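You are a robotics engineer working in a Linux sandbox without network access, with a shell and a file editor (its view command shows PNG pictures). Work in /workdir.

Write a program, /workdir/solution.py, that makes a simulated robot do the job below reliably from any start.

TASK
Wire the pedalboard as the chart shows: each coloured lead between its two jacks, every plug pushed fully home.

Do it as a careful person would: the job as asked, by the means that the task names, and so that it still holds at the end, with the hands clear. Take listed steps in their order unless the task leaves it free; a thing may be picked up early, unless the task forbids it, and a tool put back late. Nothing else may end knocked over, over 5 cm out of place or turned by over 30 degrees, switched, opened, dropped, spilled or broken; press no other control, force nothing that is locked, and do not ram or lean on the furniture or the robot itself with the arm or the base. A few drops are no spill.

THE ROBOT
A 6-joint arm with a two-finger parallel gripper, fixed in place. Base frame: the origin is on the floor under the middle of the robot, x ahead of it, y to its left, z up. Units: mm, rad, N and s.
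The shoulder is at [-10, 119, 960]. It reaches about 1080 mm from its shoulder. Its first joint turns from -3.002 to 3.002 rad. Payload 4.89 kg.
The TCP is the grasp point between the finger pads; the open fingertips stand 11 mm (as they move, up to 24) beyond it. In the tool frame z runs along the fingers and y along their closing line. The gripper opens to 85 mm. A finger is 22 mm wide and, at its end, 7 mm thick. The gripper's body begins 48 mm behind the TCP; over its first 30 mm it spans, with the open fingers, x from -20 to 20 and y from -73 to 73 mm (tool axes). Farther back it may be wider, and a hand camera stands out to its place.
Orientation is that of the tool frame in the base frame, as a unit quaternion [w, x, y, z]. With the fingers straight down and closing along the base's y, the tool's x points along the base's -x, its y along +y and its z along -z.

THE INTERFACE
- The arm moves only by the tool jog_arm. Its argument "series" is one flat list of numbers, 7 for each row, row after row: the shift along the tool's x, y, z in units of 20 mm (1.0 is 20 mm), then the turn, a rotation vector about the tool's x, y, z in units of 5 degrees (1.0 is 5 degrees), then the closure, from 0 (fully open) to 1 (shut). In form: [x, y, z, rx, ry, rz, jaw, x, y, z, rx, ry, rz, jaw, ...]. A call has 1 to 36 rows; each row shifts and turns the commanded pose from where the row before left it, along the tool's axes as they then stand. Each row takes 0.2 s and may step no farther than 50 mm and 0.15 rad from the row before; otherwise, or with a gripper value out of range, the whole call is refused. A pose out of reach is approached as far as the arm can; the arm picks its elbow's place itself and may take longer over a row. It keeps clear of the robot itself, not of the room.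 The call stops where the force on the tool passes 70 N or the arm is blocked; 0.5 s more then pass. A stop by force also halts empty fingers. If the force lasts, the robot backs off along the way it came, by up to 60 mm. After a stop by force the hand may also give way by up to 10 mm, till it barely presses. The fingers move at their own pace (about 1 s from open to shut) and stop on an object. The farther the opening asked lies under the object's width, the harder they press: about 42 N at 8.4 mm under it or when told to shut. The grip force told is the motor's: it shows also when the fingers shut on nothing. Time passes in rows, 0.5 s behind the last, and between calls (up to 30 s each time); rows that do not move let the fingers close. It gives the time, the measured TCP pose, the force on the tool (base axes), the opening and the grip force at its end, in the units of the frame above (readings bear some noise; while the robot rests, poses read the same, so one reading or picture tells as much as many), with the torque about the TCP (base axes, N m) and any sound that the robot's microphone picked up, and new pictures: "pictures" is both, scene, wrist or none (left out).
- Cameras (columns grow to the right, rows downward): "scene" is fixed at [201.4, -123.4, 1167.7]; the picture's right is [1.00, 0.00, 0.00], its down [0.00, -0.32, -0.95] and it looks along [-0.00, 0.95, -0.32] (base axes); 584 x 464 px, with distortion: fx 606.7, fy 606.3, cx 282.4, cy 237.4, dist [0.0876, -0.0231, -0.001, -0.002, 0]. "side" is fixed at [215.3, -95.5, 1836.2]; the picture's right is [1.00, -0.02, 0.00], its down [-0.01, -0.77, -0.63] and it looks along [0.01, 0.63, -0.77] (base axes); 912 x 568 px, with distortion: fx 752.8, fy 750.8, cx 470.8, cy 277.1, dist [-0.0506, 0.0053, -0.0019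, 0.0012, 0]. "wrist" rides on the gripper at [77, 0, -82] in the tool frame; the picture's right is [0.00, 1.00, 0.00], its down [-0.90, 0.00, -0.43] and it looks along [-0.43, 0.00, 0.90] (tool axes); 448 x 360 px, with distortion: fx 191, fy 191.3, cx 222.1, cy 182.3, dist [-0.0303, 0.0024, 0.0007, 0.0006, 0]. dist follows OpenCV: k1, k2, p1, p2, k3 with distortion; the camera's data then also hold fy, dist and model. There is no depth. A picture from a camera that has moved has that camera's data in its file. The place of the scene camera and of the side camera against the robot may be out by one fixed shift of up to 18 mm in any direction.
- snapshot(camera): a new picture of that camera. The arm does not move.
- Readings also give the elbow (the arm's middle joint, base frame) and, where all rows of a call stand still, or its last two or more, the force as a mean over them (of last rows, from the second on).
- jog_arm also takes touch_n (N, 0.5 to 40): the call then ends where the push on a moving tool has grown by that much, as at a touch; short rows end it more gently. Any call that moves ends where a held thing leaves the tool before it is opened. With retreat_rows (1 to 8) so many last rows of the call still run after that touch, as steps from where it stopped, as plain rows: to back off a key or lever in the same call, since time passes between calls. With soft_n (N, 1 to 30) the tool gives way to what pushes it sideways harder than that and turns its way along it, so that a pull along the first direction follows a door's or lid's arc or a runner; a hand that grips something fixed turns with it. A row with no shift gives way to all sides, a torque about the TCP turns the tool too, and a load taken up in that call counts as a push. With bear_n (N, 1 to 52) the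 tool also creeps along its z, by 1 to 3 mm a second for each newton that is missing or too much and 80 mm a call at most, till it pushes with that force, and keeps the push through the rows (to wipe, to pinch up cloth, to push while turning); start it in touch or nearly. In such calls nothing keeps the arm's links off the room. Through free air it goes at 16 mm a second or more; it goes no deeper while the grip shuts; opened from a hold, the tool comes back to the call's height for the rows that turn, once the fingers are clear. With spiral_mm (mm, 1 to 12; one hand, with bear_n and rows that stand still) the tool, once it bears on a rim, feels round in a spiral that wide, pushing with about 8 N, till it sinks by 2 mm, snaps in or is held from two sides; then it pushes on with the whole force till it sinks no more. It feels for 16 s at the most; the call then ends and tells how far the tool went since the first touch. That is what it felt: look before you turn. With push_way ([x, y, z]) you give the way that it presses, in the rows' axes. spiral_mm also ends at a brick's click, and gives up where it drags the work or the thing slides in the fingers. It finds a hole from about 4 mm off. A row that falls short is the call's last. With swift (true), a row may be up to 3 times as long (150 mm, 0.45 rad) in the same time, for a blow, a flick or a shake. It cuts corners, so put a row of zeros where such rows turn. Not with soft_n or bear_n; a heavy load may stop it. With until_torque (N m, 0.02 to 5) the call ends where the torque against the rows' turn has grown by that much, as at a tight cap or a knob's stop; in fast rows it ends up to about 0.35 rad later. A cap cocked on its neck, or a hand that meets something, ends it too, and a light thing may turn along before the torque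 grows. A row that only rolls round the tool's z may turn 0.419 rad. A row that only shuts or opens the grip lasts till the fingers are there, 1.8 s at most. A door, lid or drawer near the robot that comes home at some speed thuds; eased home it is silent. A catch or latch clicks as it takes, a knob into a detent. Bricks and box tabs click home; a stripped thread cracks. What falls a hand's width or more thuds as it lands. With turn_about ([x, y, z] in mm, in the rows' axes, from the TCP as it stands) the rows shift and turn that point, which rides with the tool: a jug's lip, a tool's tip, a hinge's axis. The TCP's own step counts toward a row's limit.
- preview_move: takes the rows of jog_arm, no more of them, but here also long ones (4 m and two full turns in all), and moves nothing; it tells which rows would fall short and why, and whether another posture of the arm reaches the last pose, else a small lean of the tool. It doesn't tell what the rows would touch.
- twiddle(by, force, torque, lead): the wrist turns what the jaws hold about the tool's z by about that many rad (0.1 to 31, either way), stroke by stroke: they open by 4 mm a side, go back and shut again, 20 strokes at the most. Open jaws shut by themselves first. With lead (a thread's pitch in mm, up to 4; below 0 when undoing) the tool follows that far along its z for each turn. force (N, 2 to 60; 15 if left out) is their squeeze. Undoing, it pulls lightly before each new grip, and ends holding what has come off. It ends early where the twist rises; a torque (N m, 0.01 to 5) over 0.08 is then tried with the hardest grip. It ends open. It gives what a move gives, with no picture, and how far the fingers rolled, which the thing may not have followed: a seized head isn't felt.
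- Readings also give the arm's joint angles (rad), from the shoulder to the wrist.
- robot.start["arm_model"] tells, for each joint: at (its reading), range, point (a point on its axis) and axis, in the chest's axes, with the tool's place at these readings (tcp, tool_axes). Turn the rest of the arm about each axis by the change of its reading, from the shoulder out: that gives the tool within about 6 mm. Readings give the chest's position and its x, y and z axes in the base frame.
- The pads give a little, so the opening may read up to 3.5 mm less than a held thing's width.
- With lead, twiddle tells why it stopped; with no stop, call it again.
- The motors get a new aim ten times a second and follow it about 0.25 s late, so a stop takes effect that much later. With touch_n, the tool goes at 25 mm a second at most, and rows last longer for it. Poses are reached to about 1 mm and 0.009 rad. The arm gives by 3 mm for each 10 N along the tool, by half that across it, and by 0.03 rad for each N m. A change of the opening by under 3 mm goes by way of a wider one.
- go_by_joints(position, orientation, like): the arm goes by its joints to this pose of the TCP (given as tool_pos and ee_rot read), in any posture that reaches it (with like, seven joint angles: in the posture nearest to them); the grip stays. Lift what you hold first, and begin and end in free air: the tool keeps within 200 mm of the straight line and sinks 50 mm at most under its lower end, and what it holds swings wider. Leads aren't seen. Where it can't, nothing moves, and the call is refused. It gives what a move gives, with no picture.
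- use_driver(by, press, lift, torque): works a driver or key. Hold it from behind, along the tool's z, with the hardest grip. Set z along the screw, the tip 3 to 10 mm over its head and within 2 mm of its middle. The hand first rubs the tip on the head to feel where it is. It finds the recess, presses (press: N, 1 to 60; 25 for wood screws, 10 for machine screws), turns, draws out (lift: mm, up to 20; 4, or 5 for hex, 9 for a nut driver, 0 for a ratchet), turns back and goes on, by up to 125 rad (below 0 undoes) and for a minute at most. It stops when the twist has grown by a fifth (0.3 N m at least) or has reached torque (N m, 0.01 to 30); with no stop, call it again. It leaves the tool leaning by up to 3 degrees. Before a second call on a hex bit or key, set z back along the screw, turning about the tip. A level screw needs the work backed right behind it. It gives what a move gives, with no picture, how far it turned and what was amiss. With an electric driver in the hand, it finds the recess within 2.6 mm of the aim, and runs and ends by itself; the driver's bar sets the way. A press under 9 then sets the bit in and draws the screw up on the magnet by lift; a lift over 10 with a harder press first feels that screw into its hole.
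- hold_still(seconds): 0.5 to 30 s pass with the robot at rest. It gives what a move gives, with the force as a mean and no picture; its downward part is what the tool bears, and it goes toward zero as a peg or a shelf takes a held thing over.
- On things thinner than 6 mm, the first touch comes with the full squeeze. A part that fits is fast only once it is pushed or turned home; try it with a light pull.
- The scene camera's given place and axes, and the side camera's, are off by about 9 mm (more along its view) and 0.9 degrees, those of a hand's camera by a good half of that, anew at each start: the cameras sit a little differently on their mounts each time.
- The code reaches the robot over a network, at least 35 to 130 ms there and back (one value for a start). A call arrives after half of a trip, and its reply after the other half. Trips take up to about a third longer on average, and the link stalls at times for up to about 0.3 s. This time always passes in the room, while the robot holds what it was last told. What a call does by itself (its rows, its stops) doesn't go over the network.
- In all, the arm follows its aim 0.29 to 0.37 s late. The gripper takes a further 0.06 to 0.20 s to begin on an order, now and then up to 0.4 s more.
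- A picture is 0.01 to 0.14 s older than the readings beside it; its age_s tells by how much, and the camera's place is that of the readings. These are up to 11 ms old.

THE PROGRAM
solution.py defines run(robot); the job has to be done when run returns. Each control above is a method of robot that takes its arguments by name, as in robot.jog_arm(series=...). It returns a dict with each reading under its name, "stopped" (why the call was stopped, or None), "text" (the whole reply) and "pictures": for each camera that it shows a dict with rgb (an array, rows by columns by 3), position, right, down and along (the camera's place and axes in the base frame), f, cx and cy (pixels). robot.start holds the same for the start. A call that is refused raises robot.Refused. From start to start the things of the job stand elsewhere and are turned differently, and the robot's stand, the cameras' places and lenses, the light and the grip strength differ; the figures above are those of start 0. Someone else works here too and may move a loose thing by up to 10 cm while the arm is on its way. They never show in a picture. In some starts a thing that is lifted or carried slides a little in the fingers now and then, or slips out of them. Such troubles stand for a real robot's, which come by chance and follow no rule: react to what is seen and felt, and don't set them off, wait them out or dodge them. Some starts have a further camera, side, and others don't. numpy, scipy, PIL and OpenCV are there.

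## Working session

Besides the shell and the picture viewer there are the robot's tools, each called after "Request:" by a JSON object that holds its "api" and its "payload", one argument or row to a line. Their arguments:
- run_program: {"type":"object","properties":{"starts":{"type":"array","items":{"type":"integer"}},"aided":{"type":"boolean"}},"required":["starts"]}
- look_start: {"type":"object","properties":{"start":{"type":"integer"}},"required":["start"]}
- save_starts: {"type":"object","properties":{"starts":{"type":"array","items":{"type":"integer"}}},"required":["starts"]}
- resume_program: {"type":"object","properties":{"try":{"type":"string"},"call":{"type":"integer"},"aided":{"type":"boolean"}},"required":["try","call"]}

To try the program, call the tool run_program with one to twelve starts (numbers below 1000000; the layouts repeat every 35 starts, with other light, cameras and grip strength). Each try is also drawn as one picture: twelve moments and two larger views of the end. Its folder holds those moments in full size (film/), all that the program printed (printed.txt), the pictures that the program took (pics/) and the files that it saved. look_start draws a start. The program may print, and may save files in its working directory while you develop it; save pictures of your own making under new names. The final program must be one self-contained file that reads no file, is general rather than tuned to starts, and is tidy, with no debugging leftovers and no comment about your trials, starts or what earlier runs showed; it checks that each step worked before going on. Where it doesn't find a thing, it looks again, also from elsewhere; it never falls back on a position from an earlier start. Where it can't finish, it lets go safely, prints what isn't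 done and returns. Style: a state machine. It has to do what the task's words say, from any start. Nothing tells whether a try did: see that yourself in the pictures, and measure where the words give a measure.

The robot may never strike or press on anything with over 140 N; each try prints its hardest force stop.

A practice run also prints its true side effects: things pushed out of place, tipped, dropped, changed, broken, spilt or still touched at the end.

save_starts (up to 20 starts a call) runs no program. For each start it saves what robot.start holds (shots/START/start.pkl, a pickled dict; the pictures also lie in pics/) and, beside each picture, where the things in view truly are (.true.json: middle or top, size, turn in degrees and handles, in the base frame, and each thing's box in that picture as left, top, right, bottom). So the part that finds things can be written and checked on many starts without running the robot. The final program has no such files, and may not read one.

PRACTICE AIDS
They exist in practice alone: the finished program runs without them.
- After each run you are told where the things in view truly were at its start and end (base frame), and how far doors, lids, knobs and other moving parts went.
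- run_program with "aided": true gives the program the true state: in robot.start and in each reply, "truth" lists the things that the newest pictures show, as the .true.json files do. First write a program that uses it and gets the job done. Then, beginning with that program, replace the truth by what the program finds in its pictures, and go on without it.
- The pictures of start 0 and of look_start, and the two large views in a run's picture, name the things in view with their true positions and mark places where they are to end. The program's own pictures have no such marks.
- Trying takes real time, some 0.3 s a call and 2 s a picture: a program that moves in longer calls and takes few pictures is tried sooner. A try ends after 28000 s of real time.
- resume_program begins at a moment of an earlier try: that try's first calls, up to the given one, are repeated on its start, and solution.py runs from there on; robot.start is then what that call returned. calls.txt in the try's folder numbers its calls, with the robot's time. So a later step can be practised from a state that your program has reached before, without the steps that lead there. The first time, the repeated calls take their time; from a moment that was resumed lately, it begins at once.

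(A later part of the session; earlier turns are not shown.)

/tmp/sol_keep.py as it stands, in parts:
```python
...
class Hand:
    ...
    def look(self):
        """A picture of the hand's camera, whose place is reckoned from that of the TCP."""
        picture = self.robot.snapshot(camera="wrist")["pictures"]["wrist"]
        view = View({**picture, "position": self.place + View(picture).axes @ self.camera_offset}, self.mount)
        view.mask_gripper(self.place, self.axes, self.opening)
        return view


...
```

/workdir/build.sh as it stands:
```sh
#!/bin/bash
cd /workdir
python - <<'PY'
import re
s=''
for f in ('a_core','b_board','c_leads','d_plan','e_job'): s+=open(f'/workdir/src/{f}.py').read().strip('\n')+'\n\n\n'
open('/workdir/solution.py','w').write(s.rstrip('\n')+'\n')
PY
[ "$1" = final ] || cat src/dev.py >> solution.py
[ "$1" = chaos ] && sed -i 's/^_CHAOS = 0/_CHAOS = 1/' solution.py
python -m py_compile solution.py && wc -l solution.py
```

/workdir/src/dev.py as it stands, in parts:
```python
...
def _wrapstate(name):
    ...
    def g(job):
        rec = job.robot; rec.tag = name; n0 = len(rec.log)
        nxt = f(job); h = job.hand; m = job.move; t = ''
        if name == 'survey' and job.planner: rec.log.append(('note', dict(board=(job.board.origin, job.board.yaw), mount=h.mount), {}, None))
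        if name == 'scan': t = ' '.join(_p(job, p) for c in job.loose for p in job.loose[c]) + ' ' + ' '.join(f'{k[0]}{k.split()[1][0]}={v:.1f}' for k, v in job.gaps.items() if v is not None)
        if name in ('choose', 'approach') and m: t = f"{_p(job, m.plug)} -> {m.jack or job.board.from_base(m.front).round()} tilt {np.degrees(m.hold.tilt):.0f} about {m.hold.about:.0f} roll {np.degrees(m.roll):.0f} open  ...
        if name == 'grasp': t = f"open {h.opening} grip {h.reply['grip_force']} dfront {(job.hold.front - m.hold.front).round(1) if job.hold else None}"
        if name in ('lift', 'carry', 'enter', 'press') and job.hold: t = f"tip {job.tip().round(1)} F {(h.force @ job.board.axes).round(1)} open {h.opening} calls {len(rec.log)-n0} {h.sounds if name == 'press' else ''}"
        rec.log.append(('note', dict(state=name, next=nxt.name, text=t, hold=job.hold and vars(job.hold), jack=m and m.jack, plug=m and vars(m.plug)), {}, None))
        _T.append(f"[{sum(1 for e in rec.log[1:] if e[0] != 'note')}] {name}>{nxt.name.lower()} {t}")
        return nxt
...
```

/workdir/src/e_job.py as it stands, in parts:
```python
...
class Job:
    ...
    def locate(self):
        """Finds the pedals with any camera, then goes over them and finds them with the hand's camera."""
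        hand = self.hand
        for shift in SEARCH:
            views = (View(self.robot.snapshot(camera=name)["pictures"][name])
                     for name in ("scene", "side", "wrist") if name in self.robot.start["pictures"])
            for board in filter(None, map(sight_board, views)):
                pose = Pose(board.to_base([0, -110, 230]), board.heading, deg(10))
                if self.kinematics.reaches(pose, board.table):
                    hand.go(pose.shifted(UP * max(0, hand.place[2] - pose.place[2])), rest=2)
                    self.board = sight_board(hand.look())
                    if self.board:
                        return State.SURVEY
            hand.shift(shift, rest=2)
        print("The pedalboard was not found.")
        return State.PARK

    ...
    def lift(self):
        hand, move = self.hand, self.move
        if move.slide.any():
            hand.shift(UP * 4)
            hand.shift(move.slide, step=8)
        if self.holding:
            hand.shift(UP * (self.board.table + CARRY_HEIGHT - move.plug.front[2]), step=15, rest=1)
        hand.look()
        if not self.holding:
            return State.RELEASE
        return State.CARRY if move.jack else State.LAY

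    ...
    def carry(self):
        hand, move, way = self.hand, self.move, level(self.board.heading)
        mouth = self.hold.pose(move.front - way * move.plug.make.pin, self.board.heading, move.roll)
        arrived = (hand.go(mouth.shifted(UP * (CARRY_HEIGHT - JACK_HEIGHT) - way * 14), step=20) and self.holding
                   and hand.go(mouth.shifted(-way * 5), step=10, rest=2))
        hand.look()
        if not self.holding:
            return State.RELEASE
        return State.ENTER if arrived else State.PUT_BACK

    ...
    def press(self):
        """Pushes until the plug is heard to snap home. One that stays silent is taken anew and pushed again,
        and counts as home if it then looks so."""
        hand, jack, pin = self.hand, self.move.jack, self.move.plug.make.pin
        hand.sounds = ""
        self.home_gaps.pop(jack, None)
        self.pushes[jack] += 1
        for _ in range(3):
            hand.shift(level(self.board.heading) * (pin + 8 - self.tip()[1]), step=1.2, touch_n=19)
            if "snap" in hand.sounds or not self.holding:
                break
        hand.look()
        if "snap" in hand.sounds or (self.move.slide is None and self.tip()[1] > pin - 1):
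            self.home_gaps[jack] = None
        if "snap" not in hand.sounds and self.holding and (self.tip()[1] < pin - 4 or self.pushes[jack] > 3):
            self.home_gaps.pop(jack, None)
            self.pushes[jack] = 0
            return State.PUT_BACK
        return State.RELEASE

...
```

```bash
cd /workdir && cat t1.py; cat tr.sh an.sh; head -5 runs/010_start3/trace.txt; head -5 runs/013_start56/trace.txt; head -5 runs/012_start36/trace.txt;  head -5 runs/012_start45/trace.txt
```

```text
from lib import *
import sys
COL['other things']=(200,0,200)
ims=[]
for run,n in eval(sys.argv[1]):
    job=replay(run,n)
    print(run,{c:len(p) for c,p in job.clouds.items()},{c:[job.board.from_base(p.middle).round() for p in job.loose[c]] for c in job.loose})
    ims.append(drawcloud(job.clouds,job.board,1))
montage(ims,2)
#!/bin/bash
# compact trace: only changed plugs in scans, one line per move
python - "$@" <<'PY'
import sys,re
for run in sys.argv[1].split(','):
    print('==',run); prev=[]; line=''; n0=int(sys.argv[2]) if len(sys.argv)>2 else 0
    def near(a,b):
        A,B=[list(map(int,re.findall(r'-?\d+',x))) for x in (a,b)]
        return a[0]==b[0] and max(abs(p-q) for p,q in zip(A,B))<=3
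    out=[]
    for l in open(f'/workdir/runs/{run}/trace.txt'):
        m=re.match(r'\[(\d+)\] (\w+)>(\w+) ?(.*)',l)
        if not m:
            if 'CHAOS' in l:
                if out: out[-1]+=' '+l.strip()
            else: out.append(l.rstrip())
            continue
        n,a,b,t=m.groups(); t=re.sub(r' +',' ',t).replace('[ ','[').replace(' ]',']').replace('. ',' ').replace('.]',']')
        if a=='scan':
            P=re.findall(r'\w\([^)]*\)',t); G=[g for g in t.split() if '=' in g]
            s=f"[{n}] S{len(P)}+{len(G)} "+' '.join(p for p in P if not any(near(p,q) for q in prev))+' '+' '.join(g for g in G if float(g.split('=')[1])>0.5); prev=P
            if int(n)>=n0: out.append(s)
        elif int(n)<n0 or not out: continue
        elif a=='choose': out[-1]+=' | '+(t.replace('tilt ','t').replace(' about 0','').replace(' about -0','').replace(' roll 0','').replace('open ','o').replace('cost ','c').replace('.0','') if b in('approach','grasp') else b)
        elif a=='approach': out[-1]+='' if b=='grasp' else ' MOVED'
        elif a=='grasp':
            d=re.search(r'open (\S+) grip (\S+) dfront (.*)',t); out[-1]+=f" | G{d[1]} {d[3] if b!='release' else 'FAIL'}".replace('-0 ','0 ')
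        elif a in('carry','lift'): out[-1]+='' if b in('enter','carry','lay') else f' {a}>{b} {t}'
        elif a=='enter': out[-1]+=' | E'+re.search(r'calls (\d+)',t)[1]+('' if b=='press' else '>'+b)
        elif a=='press': out[-1]+=' P'+re.search(r'calls (\d+)',t)[1]+' '+re.search(r'tip \[\S+ (\S+)',t)[1]+(' snap' if 'snap' in t else ' NOSNAP')+('' if b=='release' else '>'+b)
        elif a not in('locate','survey','lay','release','park'): out[-1]+=f' {a}>{b} {t}'
    print('\n'.join(out))
PY
#!/bin/bash
# only odd lines of traces
R=$(ls runs | grep "^$1" | paste -sd,)
./tr.sh $R | python -c "
import sys,re
for l in sys.stdin:
    l=l.rstrip(); m=re.search(r' c(\d+)',l); e=re.search(r'\| E(\d+)',l); p=re.search(r' P(\d+) ',l); s=re.search(r'S(\d)\+(\d)',l)
    if l.startswith('==') or not l.startswith('[') or re.search(r'FAIL|MOVED|NOSNAP|\| scan|[a-z0-9]>[a-z]|=',l) or (m and int(m[1])>40) or (e and int(e[1])>7) or (p and int(p[1])>2) or (s and int(s[1])+int(s[2])!=8): print(l[:260])
"
[3] locate>survey 
[19] survey>scan 
[37] scan>choose y(-14,-42,6,h1,p0) y(47,-43,6,h0,p0) w(-14,-111,6,h-6,p0) w(45,-118,6,h-4,p0) b(229,-120,7,h15,p0) b(287,-106,7,h15,p0) r(-202,-90,7,h-17,p0) r(-145,-108,7,h-19,p0) 
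[37] choose>approach y(-14,-42,6,h1,p0) -> DRIVE 9V tilt 20 about -0 roll 0 open 22.0 cost 0
[40] approach>grasp y(-14,-42,6,h1,p0) -> DRIVE 9V tilt 20 about -0 roll 0 open 22.0 cost 0
[3] locate>survey 
[19] survey>scan 
[37] scan>choose y(52,-46,6,h2,p0) y(112,-44,6,h1,p0) w(48,-139,6,h-6,p0) w(107,-144,6,h-5,p0) b(248,-91,7,h7,p0) b(308,-85,7,h6,p0) r(-211,-75,7,h-27,p0) r(-157,-102,7,h-26,p0) 
[37] choose>approach y(52,-46,6,h2,p0) -> DRIVE 9V tilt 20 about -0 roll 0 open 22.0 cost 0
[40] approach>grasp y(52,-46,6,h2,p0) -> DRIVE 9V tilt 20 about -0 roll 0 open 22.0 cost 0
[3] locate>survey 
[19] survey>scan 
[37] scan>choose y(-13,-116,6,h14,p0) y(46,-103,6,h14,p0) w(149,-63,6,h-3,p0) w(208,-68,6,h-3,p0) b(196,-151,7,h-16,p0) b(255,-167,7,h-16,p0) r(-138,-137,7,h-7,p0) r(-79,-144,7,h-7,p0) 
[37] choose>approach r(-138,-137,7,h-7,p0) -> [-240. -120.  -35.] tilt 20 about -0 roll 0 open 25.0 cost 0
[40] approach>grasp r(-139,-137,7,h-7,p0) -> [-240. -120.  -35.] tilt 20 about -0 roll 0 open 25.0 cost 0
[3] locate>survey 
[19] survey>scan 
[37] scan>choose y(-51,-122,6,h12,p0) y(8,-111,6,h12,p0) w(136,-39,6,h-6,p0) w(196,-46,6,h-6,p0) b(165,-158,7,h8,p0) b(230,-154,7,h5,p0) r(-213,-89,7,h-10,p0) r(-153,-99,7,h-10,p0) 
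[37] choose>approach y(-51,-122,6,h12,p0) -> DRIVE 9V tilt 20 about -0 roll 0 open 22.0 cost 0
[40] approach>grasp y(-51,-122,6,h12,p0) -> DRIVE 9V tilt 20 about -0 roll 0 open 22.0 cost 0
```

```bash
cd /workdir && export OMP_NUM_THREADS=1 OPENBLAS_NUM_THREADS=1; python t1.py "[('010_start3',37),('013_start56',37),('012_start36',37),('012_start45',37)]"
```

```text
010_start3 {'yellow': 2370, 'white': 1148, 'blue': 2756, 'red': 2351, 'other things': 3331} {'yellow': [array([-14., -42., -36.]), array([ 47., -43., -36.])], 'white': [array([ -14., -111.,  -36.]), array([  45., -118.,  -36.])], 'blue': [array([ 229., -120.,  -35.]), array([ 287., -106.,  -35.])], 'red': [array([-202.,  -90.,  -35.]), array([-145., -108.,  -35.])]}
013_start56 {'yellow': 1495, 'white': 1068, 'blue': 2758, 'red': 2902, 'other things': 2962} {'yellow': [array([ 52., -46., -36.]), array([112., -44., -36.])], 'white': [array([  48., -139.,  -36.]), array([ 107., -144.,  -36.])], 'blue': [array([248., -91., -35.]), array([308., -85., -35.])], 'red': [array([-211.,  -75.,  -35.]), array([-157., -102.,  -35.])]}
012_start36 {'yellow': 1781, 'white': 1545, 'blue': 2303, 'red': 1798, 'other things': 3058} {'yellow': [array([ -13., -116.,  -36.]), array([  46., -103.,  -36.])], 'white': [array([149., -63., -36.]), array([208., -68., -36.])], 'blue': [array([ 196., -151.,  -35.]), array([ 255., -167.,  -35.])], 'red': [array([-138., -137.,  -35.]), array([ -79., -144.,  -35.])]}
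012_start45 {'yellow': 1463, 'white': 1437, 'blue': 1982, 'red': 2248, 'other things': 3164} {'yellow': [array([ -51., -122.,  -36.]), array([   8., -111.,  -36.])], 'white': [array([136., -39., -36.]), array([196., -46., -36.])], 'blue': [array([ 165., -158.,  -35.]), array([ 230., -154.,  -35.])], 'red': [array([-213.,  -89.,  -35.]), array([-153.,  -99.,  -35.])]}
```

View /workdir/v/a.png

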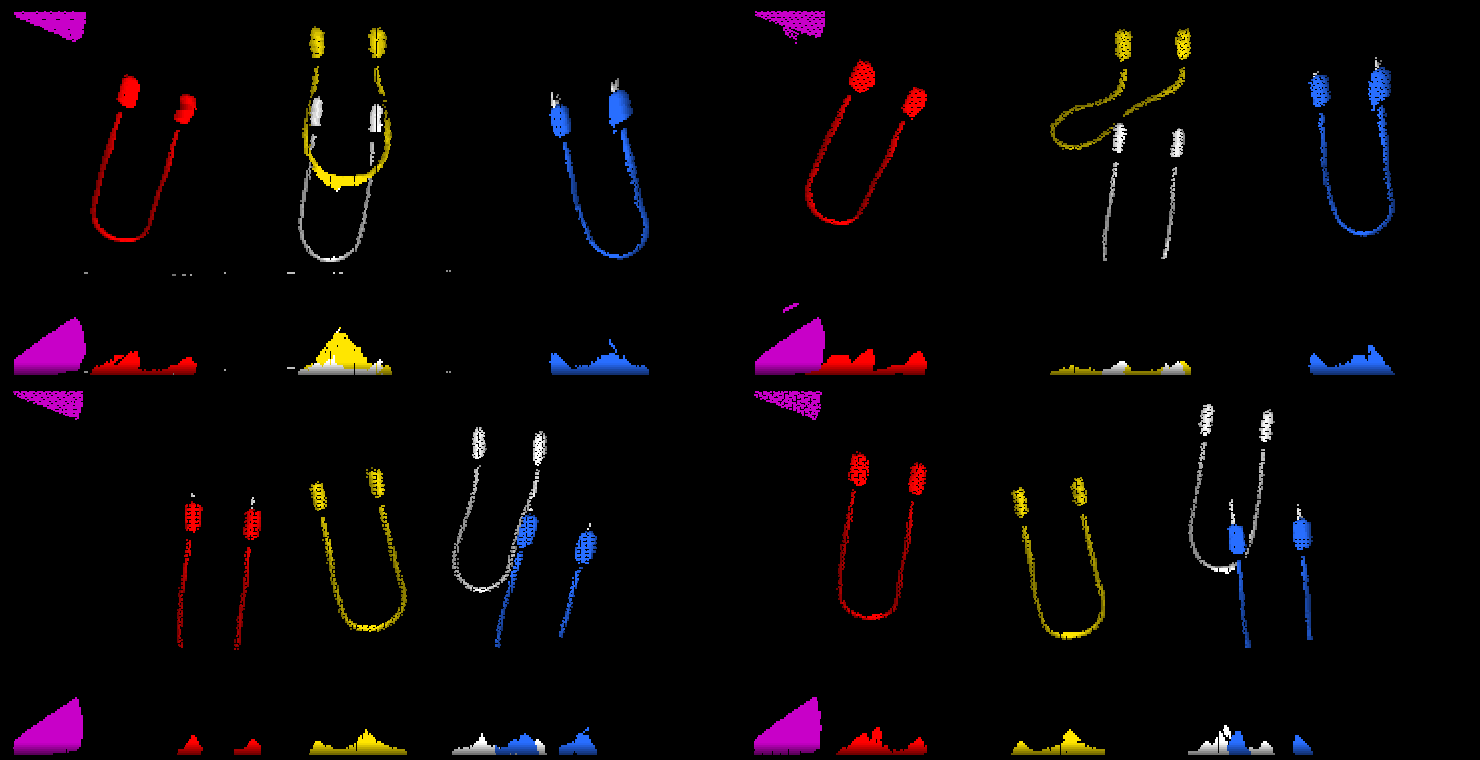

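```bash
cd /workdir && python - <<'E'
s=open('src/e_job.py').read()
s=s.replace("""rest=1)
        hand.look()
        if not self.holding:""","""rest=1)
        if not self.holding:""")
s=s.replace("""rest=2))
        hand.look()
""","""rest=2))
""")
s=s.replace("""                break
        hand.look()
        if "snap" in""","""                break
        if "snap" in""")
open('src/e_job.py','w').write(s)
d=open('src/dev.py').read()
d=d.replace("        nxt = f(job); h = job.hand; m = job.move; t = ''\n","        nxt = f(job); h = job.hand; m = job.move; t = ''\n        if name in ('lift', 'carry', 'press'): h.look()\n")
open('src/dev.py','w').write(d)
E
grep -n "look()" src/e_job.py; ./build.sh
```

```text
74:                    self.board = sight_board(hand.look())
90:            view = hand.look()
119:                    self.sights.append(Sight(hand.look(), board))
251:        sight = Sight(hand.look(), self.board)
1251 solution.py
```

Request:
{"api": "run_program", "payload": {
  "starts": [73,76,80,83,91,57,58,59]
}}

```text
start 73: the program ran to its end; ended at 1674 s after 1198 calls; force stops 0; side effects: none; picture: runs/014_start73/film.png
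truly, at the start (base frame, mm): red patch lead middle [385.0, 422.0, 743.0]; red plug middle [386.0, 525.0, 747.0], turned -18.0 degrees; red plug middle [443.0, 507.0, 747.0], turned -17.0 degrees; blue patch lead middle [865.0, 406.0, 743.0]; blue plug middle [812.0, 495.0, 747.0], turned 13.0 degrees; blue plug middle [871.0, 509.0, 747.0], turned 13.0 degrees; yellow power lead middle [602.0, 476.0, 746.0]; yellow plug middle [572.0, 563.0, 745.0], turned -1.0 degrees; yellow plug middle [632.0, 562.0, 745.0], turned -1.0 degrees; white power lead middle [591.0, 402.0, 743.0]; white plug middle [572.0, 494.0, 745.0], turned -7.0 degrees; white plug middle [632.0, 487.0, 745.0], turned -7.0 degrees
truly, at the end (base frame, mm): red patch lead middle [371.0, 423.0, 743.0]; red plug middle [347.0, 530.0, 747.0], turned -1.0 degrees; red plug middle [404.0, 514.0, 747.0], turned 0.0 degrees; blue patch lead middle [866.0, 406.0, 743.0]; blue plug middle [813.0, 495.0, 747.0], turned 15.0 degrees; blue plug middle [870.0, 508.0, 747.0], turned 11.0 degrees; yellow power lead middle [800.0, 398.0, 745.0]; yellow plug middle [739.0, 454.0, 745.0], turned 39.0 degrees; yellow plug middle [745.0, 466.0, 745.0], turned 43.0 degrees; white power lead middle [816.0, 407.0, 748.0]; white plug middle [772.0, 492.0, 747.0], turned -1.0 degrees; white plug middle [889.0, 491.0, 748.0], turned -22.0 degrees; tuner box middle [300.0, 616.0, 748.0], turned 5.0 degrees; brown mailer right inner wall middle [246.0, 501.0, 741.0], turned to -0.0 degrees (shut 90.0, open 0.0)
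truly, parts that move: brown mailer right inner wall turns from 90 (shut) to 0 (open) degrees: -0 at the start, -0 to -0 on the way, -0 at the end; brown mailer right wall top turns from 90 (shut) to 0 (open) degrees: -0 at the start, -0 to -0 on the way, -0 at the end; brown mailer right outer wall turns from 90 (shut) to 0 (open) degrees: -0 at the start, -0 to -0 on the way, -0 at the end
Not done: yellow plug in DRIVE 9V, yellow plug in POWER 1, white plug in POWER 3, white plug in ECHO 9V, blue plug in ECHO OUT, blue plug in AMP IN, red plug in DRIVE OUT, red plug in ECHO IN
moves 40 snaps 0

start 76: the program ran to its end; ended at 723 s after 531 calls; force stops 0; side effects: none; picture: runs/014_start76/film.png
truly, at the start (base frame, mm): red patch lead middle [151.0, 554.0, 743.0]; red plug middle [74.0, 623.0, 747.0], turned 32.0 degrees; red plug middle [125.0, 654.0, 747.0], turned 32.0 degrees; blue patch lead middle [407.0, 681.0, 743.0]; blue plug middle [318.0, 734.0, 747.0], turned 42.0 degrees; blue plug middle [363.0, 775.0, 747.0], turned 42.0 degrees; yellow power lead middle [291.0, 650.0, 743.0]; yellow plug middle [199.0, 662.0, 745.0], turned 64.0 degrees; yellow plug middle [225.0, 716.0, 745.0], turned 64.0 degrees; white power lead middle [295.0, 730.0, 743.0]; white plug middle [216.0, 784.0, 745.0], turned 32.0 degrees; white plug middle [267.0, 816.0, 745.0], turned 32.0 degrees; brown mailer right inner wall middle [-39.0, 458.0, 741.0], turned to -0.0 degrees (shut 90.0, open 0.0); brown mailer right front ear middle [-42.0, 336.0, 741.0], turned to -0.0 degrees (shut 90.0, open 0.0); brown mailer right wall top middle [-64.0, 432.0, 741.0], turned to -0.0 degrees (shut 90.0, open 0.0); brown mailer right outer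 wall middle [-91.0, 406.0, 741.0], turned to -0.0 degrees (shut 90.0, open 0.0)
truly, at the end (base frame, mm): red patch lead middle [192.0, 707.0, 772.0]; red plug middle [69.0, 710.0, 782.0], turned 45.0 degrees; red plug middle [189.0, 830.0, 782.0], turned 45.0 degrees; blue patch lead middle [334.0, 837.0, 767.0]; blue plug middle [241.0, 881.0, 782.0], turned 45.0 degrees; blue plug middle [289.0, 930.0, 782.0], turned 45.0 degrees; yellow power lead middle [143.0, 648.0, 768.0]; yellow plug middle [51.0, 677.0, 782.0], turned 46.0 degrees; yellow plug middle [114.0, 740.0, 782.0], turned 45.0 degrees; white power lead middle [255.0, 761.0, 763.0]; white plug middle [159.0, 785.0, 782.0], turned 45.0 degrees; white plug middle [222.0, 848.0, 781.0], turned 46.0 degrees; tuner box middle [-82.0, 577.0, 748.0], turned 50.0 degrees; brown mailer right inner wall middle [-39.0, 458.0, 741.0], turned to -0.0 degrees (shut 90.0, open 0.0)
truly, parts that move: brown mailer right inner wall turns from 90 (shut) to 0 (open) degrees: -0 at the start, -0 to -0 on the way, -0 at the end; brown mailer right front ear turns from 90 (shut) to 0 (open) degrees: -0 at the start, -0 to -0 on the way, -0 at the end; brown mailer right wall top turns from 90 (shut) to 0 (open) degrees: -0 at the start, -0 to -0 on the way, -0 at the end; brown mailer right outer wall turns from 90 (shut) to 0 (open) degrees: -0 at the start, -0 to -0 on the way, -0 at the end
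All leads are wired and pushed home.
moves 13 snaps 8

start 80: the program ran to its end; ended at 723 s after 530 calls; force stops 0; side effects: none; picture: runs/014_start80/film.png
truly, at the start (base frame, mm): red patch lead middle [338.0, 475.0, 743.0]; red plug middle [325.0, 577.0, 747.0], turned -10.0 degrees; red plug middle [384.0, 567.0, 747.0], turned -10.0 degrees; blue patch lead middle [743.0, 411.0, 743.0]; blue plug middle [700.0, 507.0, 747.0], turned 6.0 degrees; blue plug middle [766.0, 512.0, 747.0], turned 5.0 degrees; yellow power lead middle [531.0, 452.0, 743.0]; yellow plug middle [485.0, 533.0, 745.0], turned 11.0 degrees; yellow plug middle [544.0, 545.0, 745.0], turned 11.0 degrees; white power lead middle [691.0, 524.0, 743.0]; white plug middle [672.0, 616.0, 745.0], turned -7.0 degrees; white plug middle [732.0, 609.0, 745.0], turned -7.0 degrees
truly, at the end (base frame, mm): red patch lead middle [535.0, 564.0, 772.0]; red plug middle [451.0, 653.0, 782.0], turned 0.0 degrees; red plug middle [621.0, 653.0, 782.0], turned 0.0 degrees; blue patch lead middle [727.0, 556.0, 768.0]; blue plug middle [693.0, 653.0, 782.0], turned 0.0 degrees; blue plug middle [762.0, 653.0, 782.0], turned 0.0 degrees; yellow power lead middle [459.0, 557.0, 768.0]; yellow plug middle [415.0, 643.0, 782.0], turned 0.0 degrees; yellow plug middle [504.0, 643.0, 782.0], turned 0.0 degrees; white power lead middle [612.0, 557.0, 766.0]; white plug middle [568.0, 643.0, 782.0], turned 0.0 degrees; white plug middle [657.0, 643.0, 782.0], turned 0.0 degrees; tuner box middle [250.0, 666.0, 748.0], turned 5.0 degrees; brown mailer right inner wall middle [196.0, 551.0, 741.0], turned to -0.0 degrees (shut 90.0, open 0.0); brown mailer right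 wall top middle [160.0, 551.0, 741.0], turned to -0.0 degrees (shut 90.0, open 0.0)
truly, parts that move: brown mailer right inner wall turns from 90 (shut) to 0 (open) degrees: -0 at the start, -0 to -0 on the way, -0 at the end; brown mailer right wall top turns from 90 (shut) to 0 (open) degrees: -0 at the start, -0 to -0 on the way, -0 at the end; brown mailer right outer wall turns from 90 (shut) to 0 (open) degrees: -0 at the start, -0 to -0 on the way, -0 at the end
All leads are wired and pushed home.
moves 13 snaps 8

start 83: the program ran to its end; ended at 741 s after 534 calls; force stops 0; side effects: none; picture: runs/014_start83/film.png
truly, at the start (base frame, mm): red patch lead middle [374.0, 404.0, 743.0]; red plug middle [321.0, 493.0, 747.0], turned 14.0 degrees; red plug middle [379.0, 507.0, 747.0], turned 14.0 degrees; blue patch lead middle [599.0, 343.0, 743.0]; blue plug middle [592.0, 446.0, 747.0], turned -13.0 degrees; blue plug middle [650.0, 433.0, 747.0], turned -13.0 degrees; yellow power lead middle [524.0, 402.0, 743.0]; yellow plug middle [465.0, 474.0, 745.0], turned 20.0 degrees; yellow plug middle [521.0, 495.0, 745.0], turned 20.0 degrees; white power lead middle [604.0, 463.0, 743.0]; white plug middle [566.0, 548.0, 745.0], turned 6.0 degrees; white plug middle [625.0, 554.0, 745.0], turned 6.0 degrees
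truly, at the end (base frame, mm): red patch lead middle [486.0, 514.0, 771.0]; red plug middle [401.0, 603.0, 782.0], turned 0.0 degrees; red plug middle [571.0, 603.0, 782.0], turned 0.0 degrees; blue patch lead middle [677.0, 506.0, 768.0]; blue plug middle [643.0, 603.0, 782.0], turned 0.0 degrees; blue plug middle [712.0, 603.0, 782.0], turned 0.0 degrees; yellow power lead middle [409.0, 507.0, 768.0]; yellow plug middle [365.0, 593.0, 782.0], turned 0.0 degrees; yellow plug middle [454.0, 592.0, 782.0], turned 1.0 degrees; white power lead middle [562.0, 507.0, 766.0]; white plug middle [518.0, 593.0, 782.0], turned 0.0 degrees; white plug middle [607.0, 592.0, 782.0], turned 0.0 degrees; tuner box middle [200.0, 616.0, 748.0], turned 5.0 degrees; brown mailer right inner wall middle [146.0, 501.0, 741.0], turned to -0.0 degrees (shut 90.0, open 0.0)
truly, parts that move: brown mailer right inner wall turns from 90 (shut) to 0 (open) degrees: -0 at the start, -0 to -0 on the way, -0 at the end; brown mailer right wall top turns from 90 (shut) to 0 (open) degrees: -0 at the start, -0 to -0 on the way, -0 at the end; brown mailer right outer wall turns from 90 (shut) to 0 (open) degrees: -0 at the start, -0 to -0 on the way, -0 at the end
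All leads are wired and pushed home.
moves 13 snaps 8

start 91: the program ran to its end; ended at 802 s after 602 calls; force stops 0; side effects: none; picture: runs/014_start91/film.png
truly, at the start (base frame, mm): red patch lead middle [312.0, 437.0, 743.0]; red plug middle [329.0, 539.0, 747.0], turned -26.0 degrees; red plug middle [383.0, 513.0, 747.0], turned -26.0 degrees; blue patch lead middle [823.0, 429.0, 743.0]; blue plug middle [783.0, 524.0, 747.0], turned 6.0 degrees; blue plug middle [843.0, 530.0, 747.0], turned 6.0 degrees; yellow power lead middle [575.0, 495.0, 743.0]; yellow plug middle [588.0, 559.0, 745.0], turned 1.0 degrees; yellow plug middle [648.0, 560.0, 745.0], turned 1.0 degrees; white power lead middle [604.0, 376.0, 743.0]; white plug middle [584.0, 466.0, 746.0], turned -7.0 degrees; white plug middle [643.0, 461.0, 745.0], turned -6.0 degrees
truly, at the end (base frame, mm): red patch lead middle [534.0, 514.0, 774.0]; red plug middle [451.0, 603.0, 782.0], turned 0.0 degrees; red plug middle [621.0, 603.0, 782.0], turned 0.0 degrees; blue patch lead middle [728.0, 506.0, 768.0]; blue plug middle [693.0, 603.0, 782.0], turned 0.0 degrees; blue plug middle [762.0, 603.0, 782.0], turned 0.0 degrees; yellow power lead middle [427.0, 522.0, 769.0]; yellow plug middle [415.0, 593.0, 782.0], turned 0.0 degrees; yellow plug middle [504.0, 592.0, 782.0], turned 0.0 degrees; white power lead middle [612.0, 507.0, 767.0]; white plug middle [568.0, 593.0, 782.0], turned 0.0 degrees; white plug middle [657.0, 593.0, 782.0], turned 0.0 degrees; tuner box middle [250.0, 616.0, 748.0], turned 5.0 degrees; brown mailer right inner wall middle [196.0, 501.0, 741.0], turned to -0.0 degrees (shut 90.0, open 0.0); brown mailer right wall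 top middle [160.0, 501.0, 741.0], turned to -0.0 degrees (shut 90.0, open 0.0)
truly, parts that move: brown mailer right inner wall turns from 90 (shut) to 0 (open) degrees: -0 at the start, -0 to -0 on the way, -0 at the end; brown mailer right wall top turns from 90 (shut) to 0 (open) degrees: -0 at the start, -0 to -0 on the way, -0 at the end; brown mailer right outer wall turns from 90 (shut) to 0 (open) degrees: -0 at the start, -0 to -0 on the way, -0 at the end; brown mailer right front ear turns from 90 (shut) to 0 (open) degrees: -0 at the start, -0 to -0 on the way, -0 at the end
All leads are wired and pushed home.
moves 14 snaps 8

start 57: the program ran to its end; ended at 660 s after 462 calls; force stops 0; side effects: none; picture: runs/014_start57/film.png
truly, at the start (base frame, mm): red patch lead middle [161.0, 462.0, 743.0]; red plug middle [66.0, 502.0, 747.0], turned 51.0 degrees; red plug middle [104.0, 548.0, 747.0], turned 51.0 degrees; blue patch lead middle [396.0, 794.0, 743.0]; blue plug middle [292.0, 791.0, 747.0], turned 75.0 degrees; blue plug middle [308.0, 849.0, 747.0], turned 75.0 degrees; yellow power lead middle [185.0, 583.0, 743.0]; yellow plug middle [108.0, 635.0, 745.0], turned 37.0 degrees; yellow plug middle [155.0, 671.0, 745.0], turned 37.0 degrees; white power lead middle [308.0, 668.0, 743.0]; white plug middle [215.0, 675.0, 745.0], turned 67.0 degrees; white plug middle [238.0, 731.0, 745.0], turned 67.0 degrees
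truly, at the end (base frame, mm): red patch lead middle [121.0, 636.0, 772.0]; red plug middle [-1.0, 639.0, 782.0], turned 45.0 degrees; red plug middle [119.0, 759.0, 782.0], turned 45.0 degrees; blue patch lead middle [263.0, 766.0, 767.0]; blue plug middle [170.0, 810.0, 782.0], turned 45.0 degrees; blue plug middle [219.0, 859.0, 782.0], turned 45.0 degrees; yellow power lead middle [72.0, 577.0, 767.0]; yellow plug middle [-20.0, 606.0, 782.0], turned 45.0 degrees; yellow plug middle [43.0, 669.0, 782.0], turned 45.0 degrees; white power lead middle [180.0, 685.0, 765.0]; white plug middle [89.0, 715.0, 782.0], turned 45.0 degrees; white plug middle [152.0, 778.0, 782.0], turned 46.0 degrees; tuner box middle [-153.0, 506.0, 748.0], turned 50.0 degrees; brown mailer right inner wall middle [-109.0, 387.0, 741.0], turned to -0.0 degrees (shut 90.0, open 0.0); brown mailer right wall top middle [-135.0, 361.0, 741.0], turned to -0.0 degrees (shut 90.0, open 0.0)
truly, parts that move: brown mailer right inner wall turns from 90 (shut) to 0 (open) degrees: -0 at the start, -0 to -0 on the way, -0 at the end; brown mailer right wall top turns from 90 (shut) to 0 (open) degrees: -0 at the start, -0 to -0 on the way, -0 at the end; brown mailer right outer wall turns from 90 (shut) to 0 (open) degrees: -0 at the start, -0 to -0 on the way, -0 at the end
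All leads are wired and pushed home.
moves 11 snaps 8

start 58: the program ran to its end; ended at 784 s after 553 calls; force stops 0; side effects: none; picture: runs/014_start58/film.png
truly, at the start (base frame, mm): red patch lead middle [132.0, 557.0, 743.0]; red plug middle [43.0, 611.0, 747.0], turned 42.0 degrees; red plug middle [88.0, 651.0, 747.0], turned 42.0 degrees; blue patch lead middle [393.0, 774.0, 743.0]; blue plug middle [322.0, 850.0, 747.0], turned 26.0 degrees; blue plug middle [376.0, 876.0, 747.0], turned 26.0 degrees; yellow power lead middle [205.0, 713.0, 743.0]; yellow plug middle [120.0, 747.0, 745.0], turned 52.0 degrees; yellow plug middle [157.0, 795.0, 745.0], turned 52.0 degrees; white power lead middle [301.0, 705.0, 743.0]; white plug middle [220.0, 752.0, 745.0], turned 41.0 degrees; white plug middle [265.0, 791.0, 745.0], turned 41.0 degrees; brown mailer right back ear middle [-196.0, 490.0, 741.0], turned to 0.0 degrees (shut 90.0, open 0.0); tuner box middle [-117.0, 612.0, 748.0], turned 50.0 degrees; brown mailer right wall top middle [-100.0, 467.0, 741.0], turned to -0.0 degrees (shut 90.0, open 0.0); brown mailer right outer wall middle [-126.0, 441.0, 741.0], turned to -0.0 degrees (shut 90.0, open 0.0)
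truly, at the end (base frame, mm): red patch lead middle [156.0, 742.0, 773.0]; red plug middle [34.0, 745.0, 782.0], turned 45.0 degrees; red plug middle [154.0, 865.0, 782.0], turned 44.0 degrees; blue patch lead middle [298.0, 872.0, 767.0]; blue plug middle [205.0, 916.0, 782.0], turned 45.0 degrees; blue plug middle [254.0, 965.0, 782.0], turned 45.0 degrees; yellow power lead middle [105.0, 680.0, 769.0]; yellow plug middle [16.0, 713.0, 782.0], turned 45.0 degrees; yellow plug middle [79.0, 775.0, 782.0], turned 45.0 degrees; white power lead middle [216.0, 791.0, 766.0]; white plug middle [124.0, 821.0, 782.0], turned 45.0 degrees; white plug middle [187.0, 884.0, 782.0], turned 45.0 degrees; tuner box middle [-117.0, 612.0, 748.0], turned 50.0 degrees; brown mailer right inner wall middle [-74.0, 493.0, 741.0], turned to -0.0 degrees (shut 90.0, open 0.0)
truly, parts that move: brown mailer right back ear turns from 90 (shut) to 0 (open) degrees: 0 at the start, 0 to 0 on the way, 0 at the end; brown mailer right wall top turns from 90 (shut) to 0 (open) degrees: -0 at the start, -0 to -0 on the way, -0 at the end; brown mailer right outer wall turns from 90 (shut) to 0 (open) degrees: -0 at the start, -0 to -0 on the way, -0 at the end; brown mailer right inner wall turns from 90 (shut) to 0 (open) degrees: -0 at the start, -0 to -0 on the way, -0 at the end
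All leads are wired and pushed home.
moves 13 snaps 8

start 59: the program ran to its end; ended at 637 s after 479 calls; force stops 0; side effects: none; picture: runs/014_start59/film.png
truly, at the start (base frame, mm): red patch lead middle [382.0, 420.0, 743.0]; red plug middle [383.0, 524.0, 747.0], turned -18.0 degrees; red plug middle [440.0, 506.0, 747.0], turned -18.0 degrees; blue patch lead middle [879.0, 445.0, 743.0]; blue plug middle [841.0, 542.0, 747.0], turned 4.0 degrees; blue plug middle [901.0, 546.0, 747.0], turned 4.0 degrees; yellow power lead middle [575.0, 396.0, 743.0]; yellow plug middle [539.0, 482.0, 745.0], turned 4.0 degrees; yellow plug middle [599.0, 486.0, 745.0], turned 4.0 degrees; white power lead middle [735.0, 458.0, 743.0]; white plug middle [671.0, 526.0, 745.0], turned 25.0 degrees; white plug middle [725.0, 551.0, 745.0], turned 25.0 degrees; brown mailer right front ear middle [158.0, 417.0, 741.0], turned to -0.0 degrees (shut 90.0, open 0.0); brown mailer right inner wall middle [246.0, 501.0, 741.0], turned to -0.0 degrees (shut 90.0, open 0.0); brown mailer right wall top middle [210.0, 501.0, 741.0], turned to -0.0 degrees (shut 90.0, open 0.0)
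truly, at the end (base frame, mm): red patch lead middle [585.0, 514.0, 772.0]; red plug middle [501.0, 603.0, 782.0], turned 0.0 degrees; red plug middle [671.0, 603.0, 782.0], turned 0.0 degrees; blue patch lead middle [778.0, 506.0, 767.0]; blue plug middle [743.0, 603.0, 782.0], turned 1.0 degrees; blue plug middle [812.0, 603.0, 782.0], turned 0.0 degrees; yellow power lead middle [509.0, 507.0, 766.0]; yellow plug middle [465.0, 593.0, 782.0], turned 0.0 degrees; yellow plug middle [554.0, 593.0, 782.0], turned 0.0 degrees; white power lead middle [662.0, 507.0, 765.0]; white plug middle [618.0, 593.0, 782.0], turned 0.0 degrees; white plug middle [707.0, 593.0, 782.0], turned 0.0 degrees; tuner box middle [300.0, 616.0, 748.0], turned 5.0 degrees; brown mailer right inner wall middle [246.0, 501.0, 741.0], turned to -0.0 degrees (shut 90.0, open 0.0); wiring chart middle [550.0, 860.0, 873.0], turned 0.0 degrees
truly, parts that move: brown mailer right front ear turns from 90 (shut) to 0 (open) degrees: -0 at the start, -0 to -0 on the way, -0 at the end; brown mailer right inner wall turns from 90 (shut) to 0 (open) degrees: -0 at the start, -0 to -0 on the way, -0 at the end; brown mailer right wall top turns from 90 (shut) to 0 (open) degrees: -0 at the start, -0 to -0 on the way, -0 at the end; brown mailer right outer wall turns from 90 (shut) to 0 (open) degrees: -0 at the start, -0 to -0 on the way, -0 at the end
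All leads are wired and pushed home.
moves 11 snaps 8
```

```bash
cd /workdir; ./tr.sh 014_start73 | cut -c1-230; ./an.sh 014 | sed -n '/start76/,$p'; ./tr.sh 014_start57,014_start58,014_start59 | head -0; ./an.sh 014_start5
```

```text
== 014_start73
[37] S8+0 y(-13,-42,6,h1,p0) y(47,-43,6,h1,p0) w(-14,-112,7,h-5,p4) w(45,-118,6,h-4,p0) b(229,-120,7,h14,p0) b(287,-106,7,h15,p0) r(-202,-91,7,h-18,p0) r(-145,-109,7,h-18,p0)  | w(45,-118,6,h-4,p0) -> [150 -120 -36] t-30 o22 c24 |
[70] S8+0 y(42,-119,6,h37,p0) y(96,-77,6,h26,p0) w(20,-125,6,h29,p0) w(155,-134,7,h-9,p2)  | w(155,-134,7,h-9,p2) -> [190 -120 -36] t20 about -3 o22 c17 | G10.8 [0.4 0 0.6]
[104] S8+0 y(64,-143,6,h45,p0) y(109,-90,6,h35,p0) w(30,-128,6,h35,p0) w(190,-125,6,h-17,p0)  | w(190,-125,6,h-17,p0) -> [270 -165 -36] t20 o22 c2 | G10.8 [-0.2 0 0.2]
[139] S8+0 y(128,-195,6,h41,p0) y(152,-144,6,h45,p0) w(94,-159,6,h33,p0) w(271,-177,8,h-22,p0)  | w(271,-177,8,h-22,p0) -> [320 -90 -36] t40 o22 c12 | G10.7 [0 0 0.7]
[173] S8+0 y(180,-170,6,h-127,p0) w(98,-163,6,h67,p0) w(319,-100,6,h-16,p0)  | w(98,-163,6,h67,p0) -> [190 -105 -36] t0 o22 c12 | G10.8 [1.1 0 -0.7]
[207] S6+0 y(154,-151,6,h30,p0) y(174,-183,6,h-145,p0) w(189,-116,7,h-1,p-1)  | r(-202,-91,7,h-18,p0) -> [-240 -75 -35] t20 o25 c5 | G14.0 [0.1 0 -0.2]
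[241] S6+0 y(153,-146,6,h52,p0) r(-238,-86,7,h-2,p0) r(-145,-108,7,h-23,p0)  | r(-145,-108,7,h-23,p0) -> [-180 -90 -35] t20 o25 c0 | G14.1 [-1.1 0 0.4]
[275] S6+0 y(155,-144,6,h44,p0) r(-181,-102,7,h0,p0)  | y(155,-144,6,h44,p0) -> DRIVE 9V t20 o22 c42 | G21.5 FAIL
[303] S6+0   | y(155,-144,6,h44,p0) -> DRIVE 9V t8 o17 c95 | G16.8 FAIL
[330] S6+0 y(184,-169,6,h-131,p0)  | y(175,-183,6,h-145,p0) -> DRIVE 9V t38 o17 c132 slide [-24 -17] | G2.7 FAIL
[362] S6+0 y(154,-147,6,h56,p0)  | y(154,-147,6,h56,p0) -> DRIVE 9V t14 o22 c133 slide [-8 -12] | G21.4 FAIL
[389] S6+0 y(157,-143,6,h43,p0) y(175,-181,6,h-155,p0)  | y(157,-143,6,h43,p0) -> DRIVE 9V t14 o22 c164 slide [-11 -10] | G21.8 FAIL
[417] S7+0 y(154,-146,6,h53,p0) y(175,-181,6,h-146,p0) w(288,-121,35,h23,p58)  | y(154,-146,6,h53,p0) -> DRIVE 9V t14 o17 c116 slide [-9 -12] | G17.1 FAIL
[444] S6+0   | y(154,-146,6,h52,p0) -> DRIVE 9V t26 o22 c202 slide [-9 -12] | G22.4 FAIL
[471] S6+0 y(154,-147,6,h61,p0)  | y(154,-147,6,h61,p0) -> DRIVE 9V t8 o17 c164 slide [-7 -13] | G17.5 FAIL
[499] S6+0   | y(153,-147,6,h59,p0) -> DRIVE 9V t20 o22 c197 slide [-8 -13] | G22.2 FAIL
[527] S6+0   | y(153,-147,6,h60,p0) -> DRIVE 9V t14 o17 c237 slide [-8 -13] | G17.6 FAIL
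[555] S6+0   | y(153,-148,6,h60,p0) -> DRIVE 9V t8 o22 c277 slide [-8 -13] | G22.2 FAIL
[583] S6+0 y(186,-166,6,h-127,p0)  | y(153,-147,6,h60,p0) -> DRIVE 9V t32 o17 c324 slide [-7 -13] | G17.4 FAIL
[611] S6+0 y(175,-181,6,h-146,p0)  | y(153,-147,6,h58,p0) -> DRIVE 9V t26 o22 c359 slide [-8 -13] | G21.8 FAIL
[639] S6+0   | y(153,-146,6,h59,p0) -> DRIVE 9V t20 o17 c369 slide [-8 -13] | G17.3 FAIL
[666] S6+0   | y(153,-147,6,h59,p0) -> DRIVE 9V t14 o22 c420 slide [-8 -13] | G22.5 FAIL
[696] S6+0   | y(154,-146,6,h59,p0) -> DRIVE 9V t8 o17 c436 slide [-8 -13] | G17.9 FAIL
[725] S6+0 y(155,-145,6,h53,p0)  | y(155,-145,6,h53,p0) -> DRIVE 9V t38 o17 c539 slide [-9 -12] | G18.1 FAIL
[754] S6+0 y(154,-147,6,h64,p0)  | y(154,-147,6,h64,p0) -> DRIVE 9V t26 o22 c499 slide [-7 -13] | G22.5 FAIL
[781] S6+0 y(154,-146,6,h57,p0)  | y(154,-146,6,h57,p0) -> DRIVE 9V t26 o22 c599 slide [-8 -13] | G21.8 FAIL
[809] S6+0   | y(153,-147,6,h59,p0) -> DRIVE 9V t20 o17 c560 slide [-8 -13] | G16.7 FAIL
[837] S6+0   | y(154,-146,6,h58,p0) -> DRIVE 9V t14 o22 c648 slide [-8 -13] | G21.3 FAIL
[865] S6+0 y(155,-144,6,h52,p0)  | y(155,-144,6,h52,p0) -> DRIVE 9V t38 o17 c703 slide [-9 -12] | G17.3 FAIL
[892] S6+0 y(154,-146,6,h57,p0)  | y(154,-146,6,h57,p0) -> DRIVE 9V t26 o22 c737 slide [-8 -13] | G22.0 FAIL
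[919] S6+0   | y(154,-146,6,h59,p0) -> DRIVE 9V t32 o17 c700 slide [-8 -13] | G16.8 FAIL
[947] S6+0 y(158,-141,6,h43,p0)  | y(158,-141,6,h43,p0) -> DRIVE 9V t26 o17 c176 slide [-11 -10] | G16.9 FAIL
[974] S6+0 y(154,-146,6,h59,p0)  | y(154,-146,6,h59,p0) -> DRIVE 9V t14 o22 c796 slide [-8 -13] | G22.4 FAIL
[1002] S6+0   | y(155,-145,6,h56,p0) -> DRIVE 9V t38 o17 c778 slide [-8 -12] | G16.9 FAIL
[1030] S6+0 y(158,-141,6,h43,p0)  | y(158,-141,6,h43,p0) -> DRIVE 9V t8 o22 c236 slide [-11 -10] | G22.5 FAIL
[1058] S6+0 y(154,-146,6,h58,p0)  | y(154,-146,6,h58,p0) -> DRIVE 9V t14 o22 c837 slide [-8 -13] | G21.7 FAIL
[1085] S6+0 y(155,-144,6,h52,p0)  | y(155,-144,6,h52,p0) -> DRIVE 9V t8 o17 c799 slide [-9 -12] | G22.4 FAIL
[1113] S6+0 y(155,-145,6,h56,p0)  | y(155,-145,6,h56,p0) -> [-80 -135 -36] t0 o17 c764 slide [-8 -12] | G17.5 FAIL
[1141] S6+0 y(158,-141,6,h44,p0)  | y(158,-141,6,h44,p0) -> DRIVE 9V t20 o17 c279 slide [-11 -10] | G16.8 FAIL
[1170] S6+0 y(155,-144,6,h53,p0) y(187,-165,6,h-124,p0)  | y(155,-144,6,h53,p0) -> [-80 -135 -36] t-15 o17 c784 slide [-9 -12] | G17.1 FAIL
[1197] S6+0 y(154,-146,6,h59,p0) y(176,-181,6,h-147,p0)  | park
== 014_start76
[292] S5+3 w(113,-55,6,h-22,p0)  | w(113,-55,6,h-22,p0) -> ECHO 9V t20 o22 c0 | G11.0 [0.1 0 0.5] | E8 P2 10.1 snap
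[414] S2+6  E9=0.6 | r(-182,-84,7,h3,p0) -> [-0 -135 -35] t20 o25 c0 | G13.8 [0.5 0 0.1]
== 014_start80
== 014_start83
== 014_start91
[418] S2+6   | r(-183,-100,7,h0,p0) -> [-0 -135 -35] t-30 o20 c63 slide [-15 -0] | G13.9 [0.3 0 -0.4]
[456] S2+6 r(-154,-151,7,h38,p0) r(-2,-144,7,h-13,p0)  | r(-154,-151,7,h38,p0) -> DRIVE OUT t20 o25 c4 slide [-12 -9] | G13.6 [-1.2 0 0.1] | E12 P4 18.1 NOSNAP>put_back put_back>lay
== 014_start57
== 014_start58
[210] S7+1 y(15,-62,6,h-40,p0)  | y(15,-62,6,h-40,p0) -> POWER 1 t20 o22 c0 | G10.7 [-0.1 0 0.1] | E32 P2 10.1 snap
== 014_start59
[224] S5+3 w(139,-48,6,h-24,p0)  | w(139,-48,6,h-24,p0) -> ECHO 9V t20 o22 c0 | G11.1 [-0.1 0 -0.5] | E20 P2 11 snap
```

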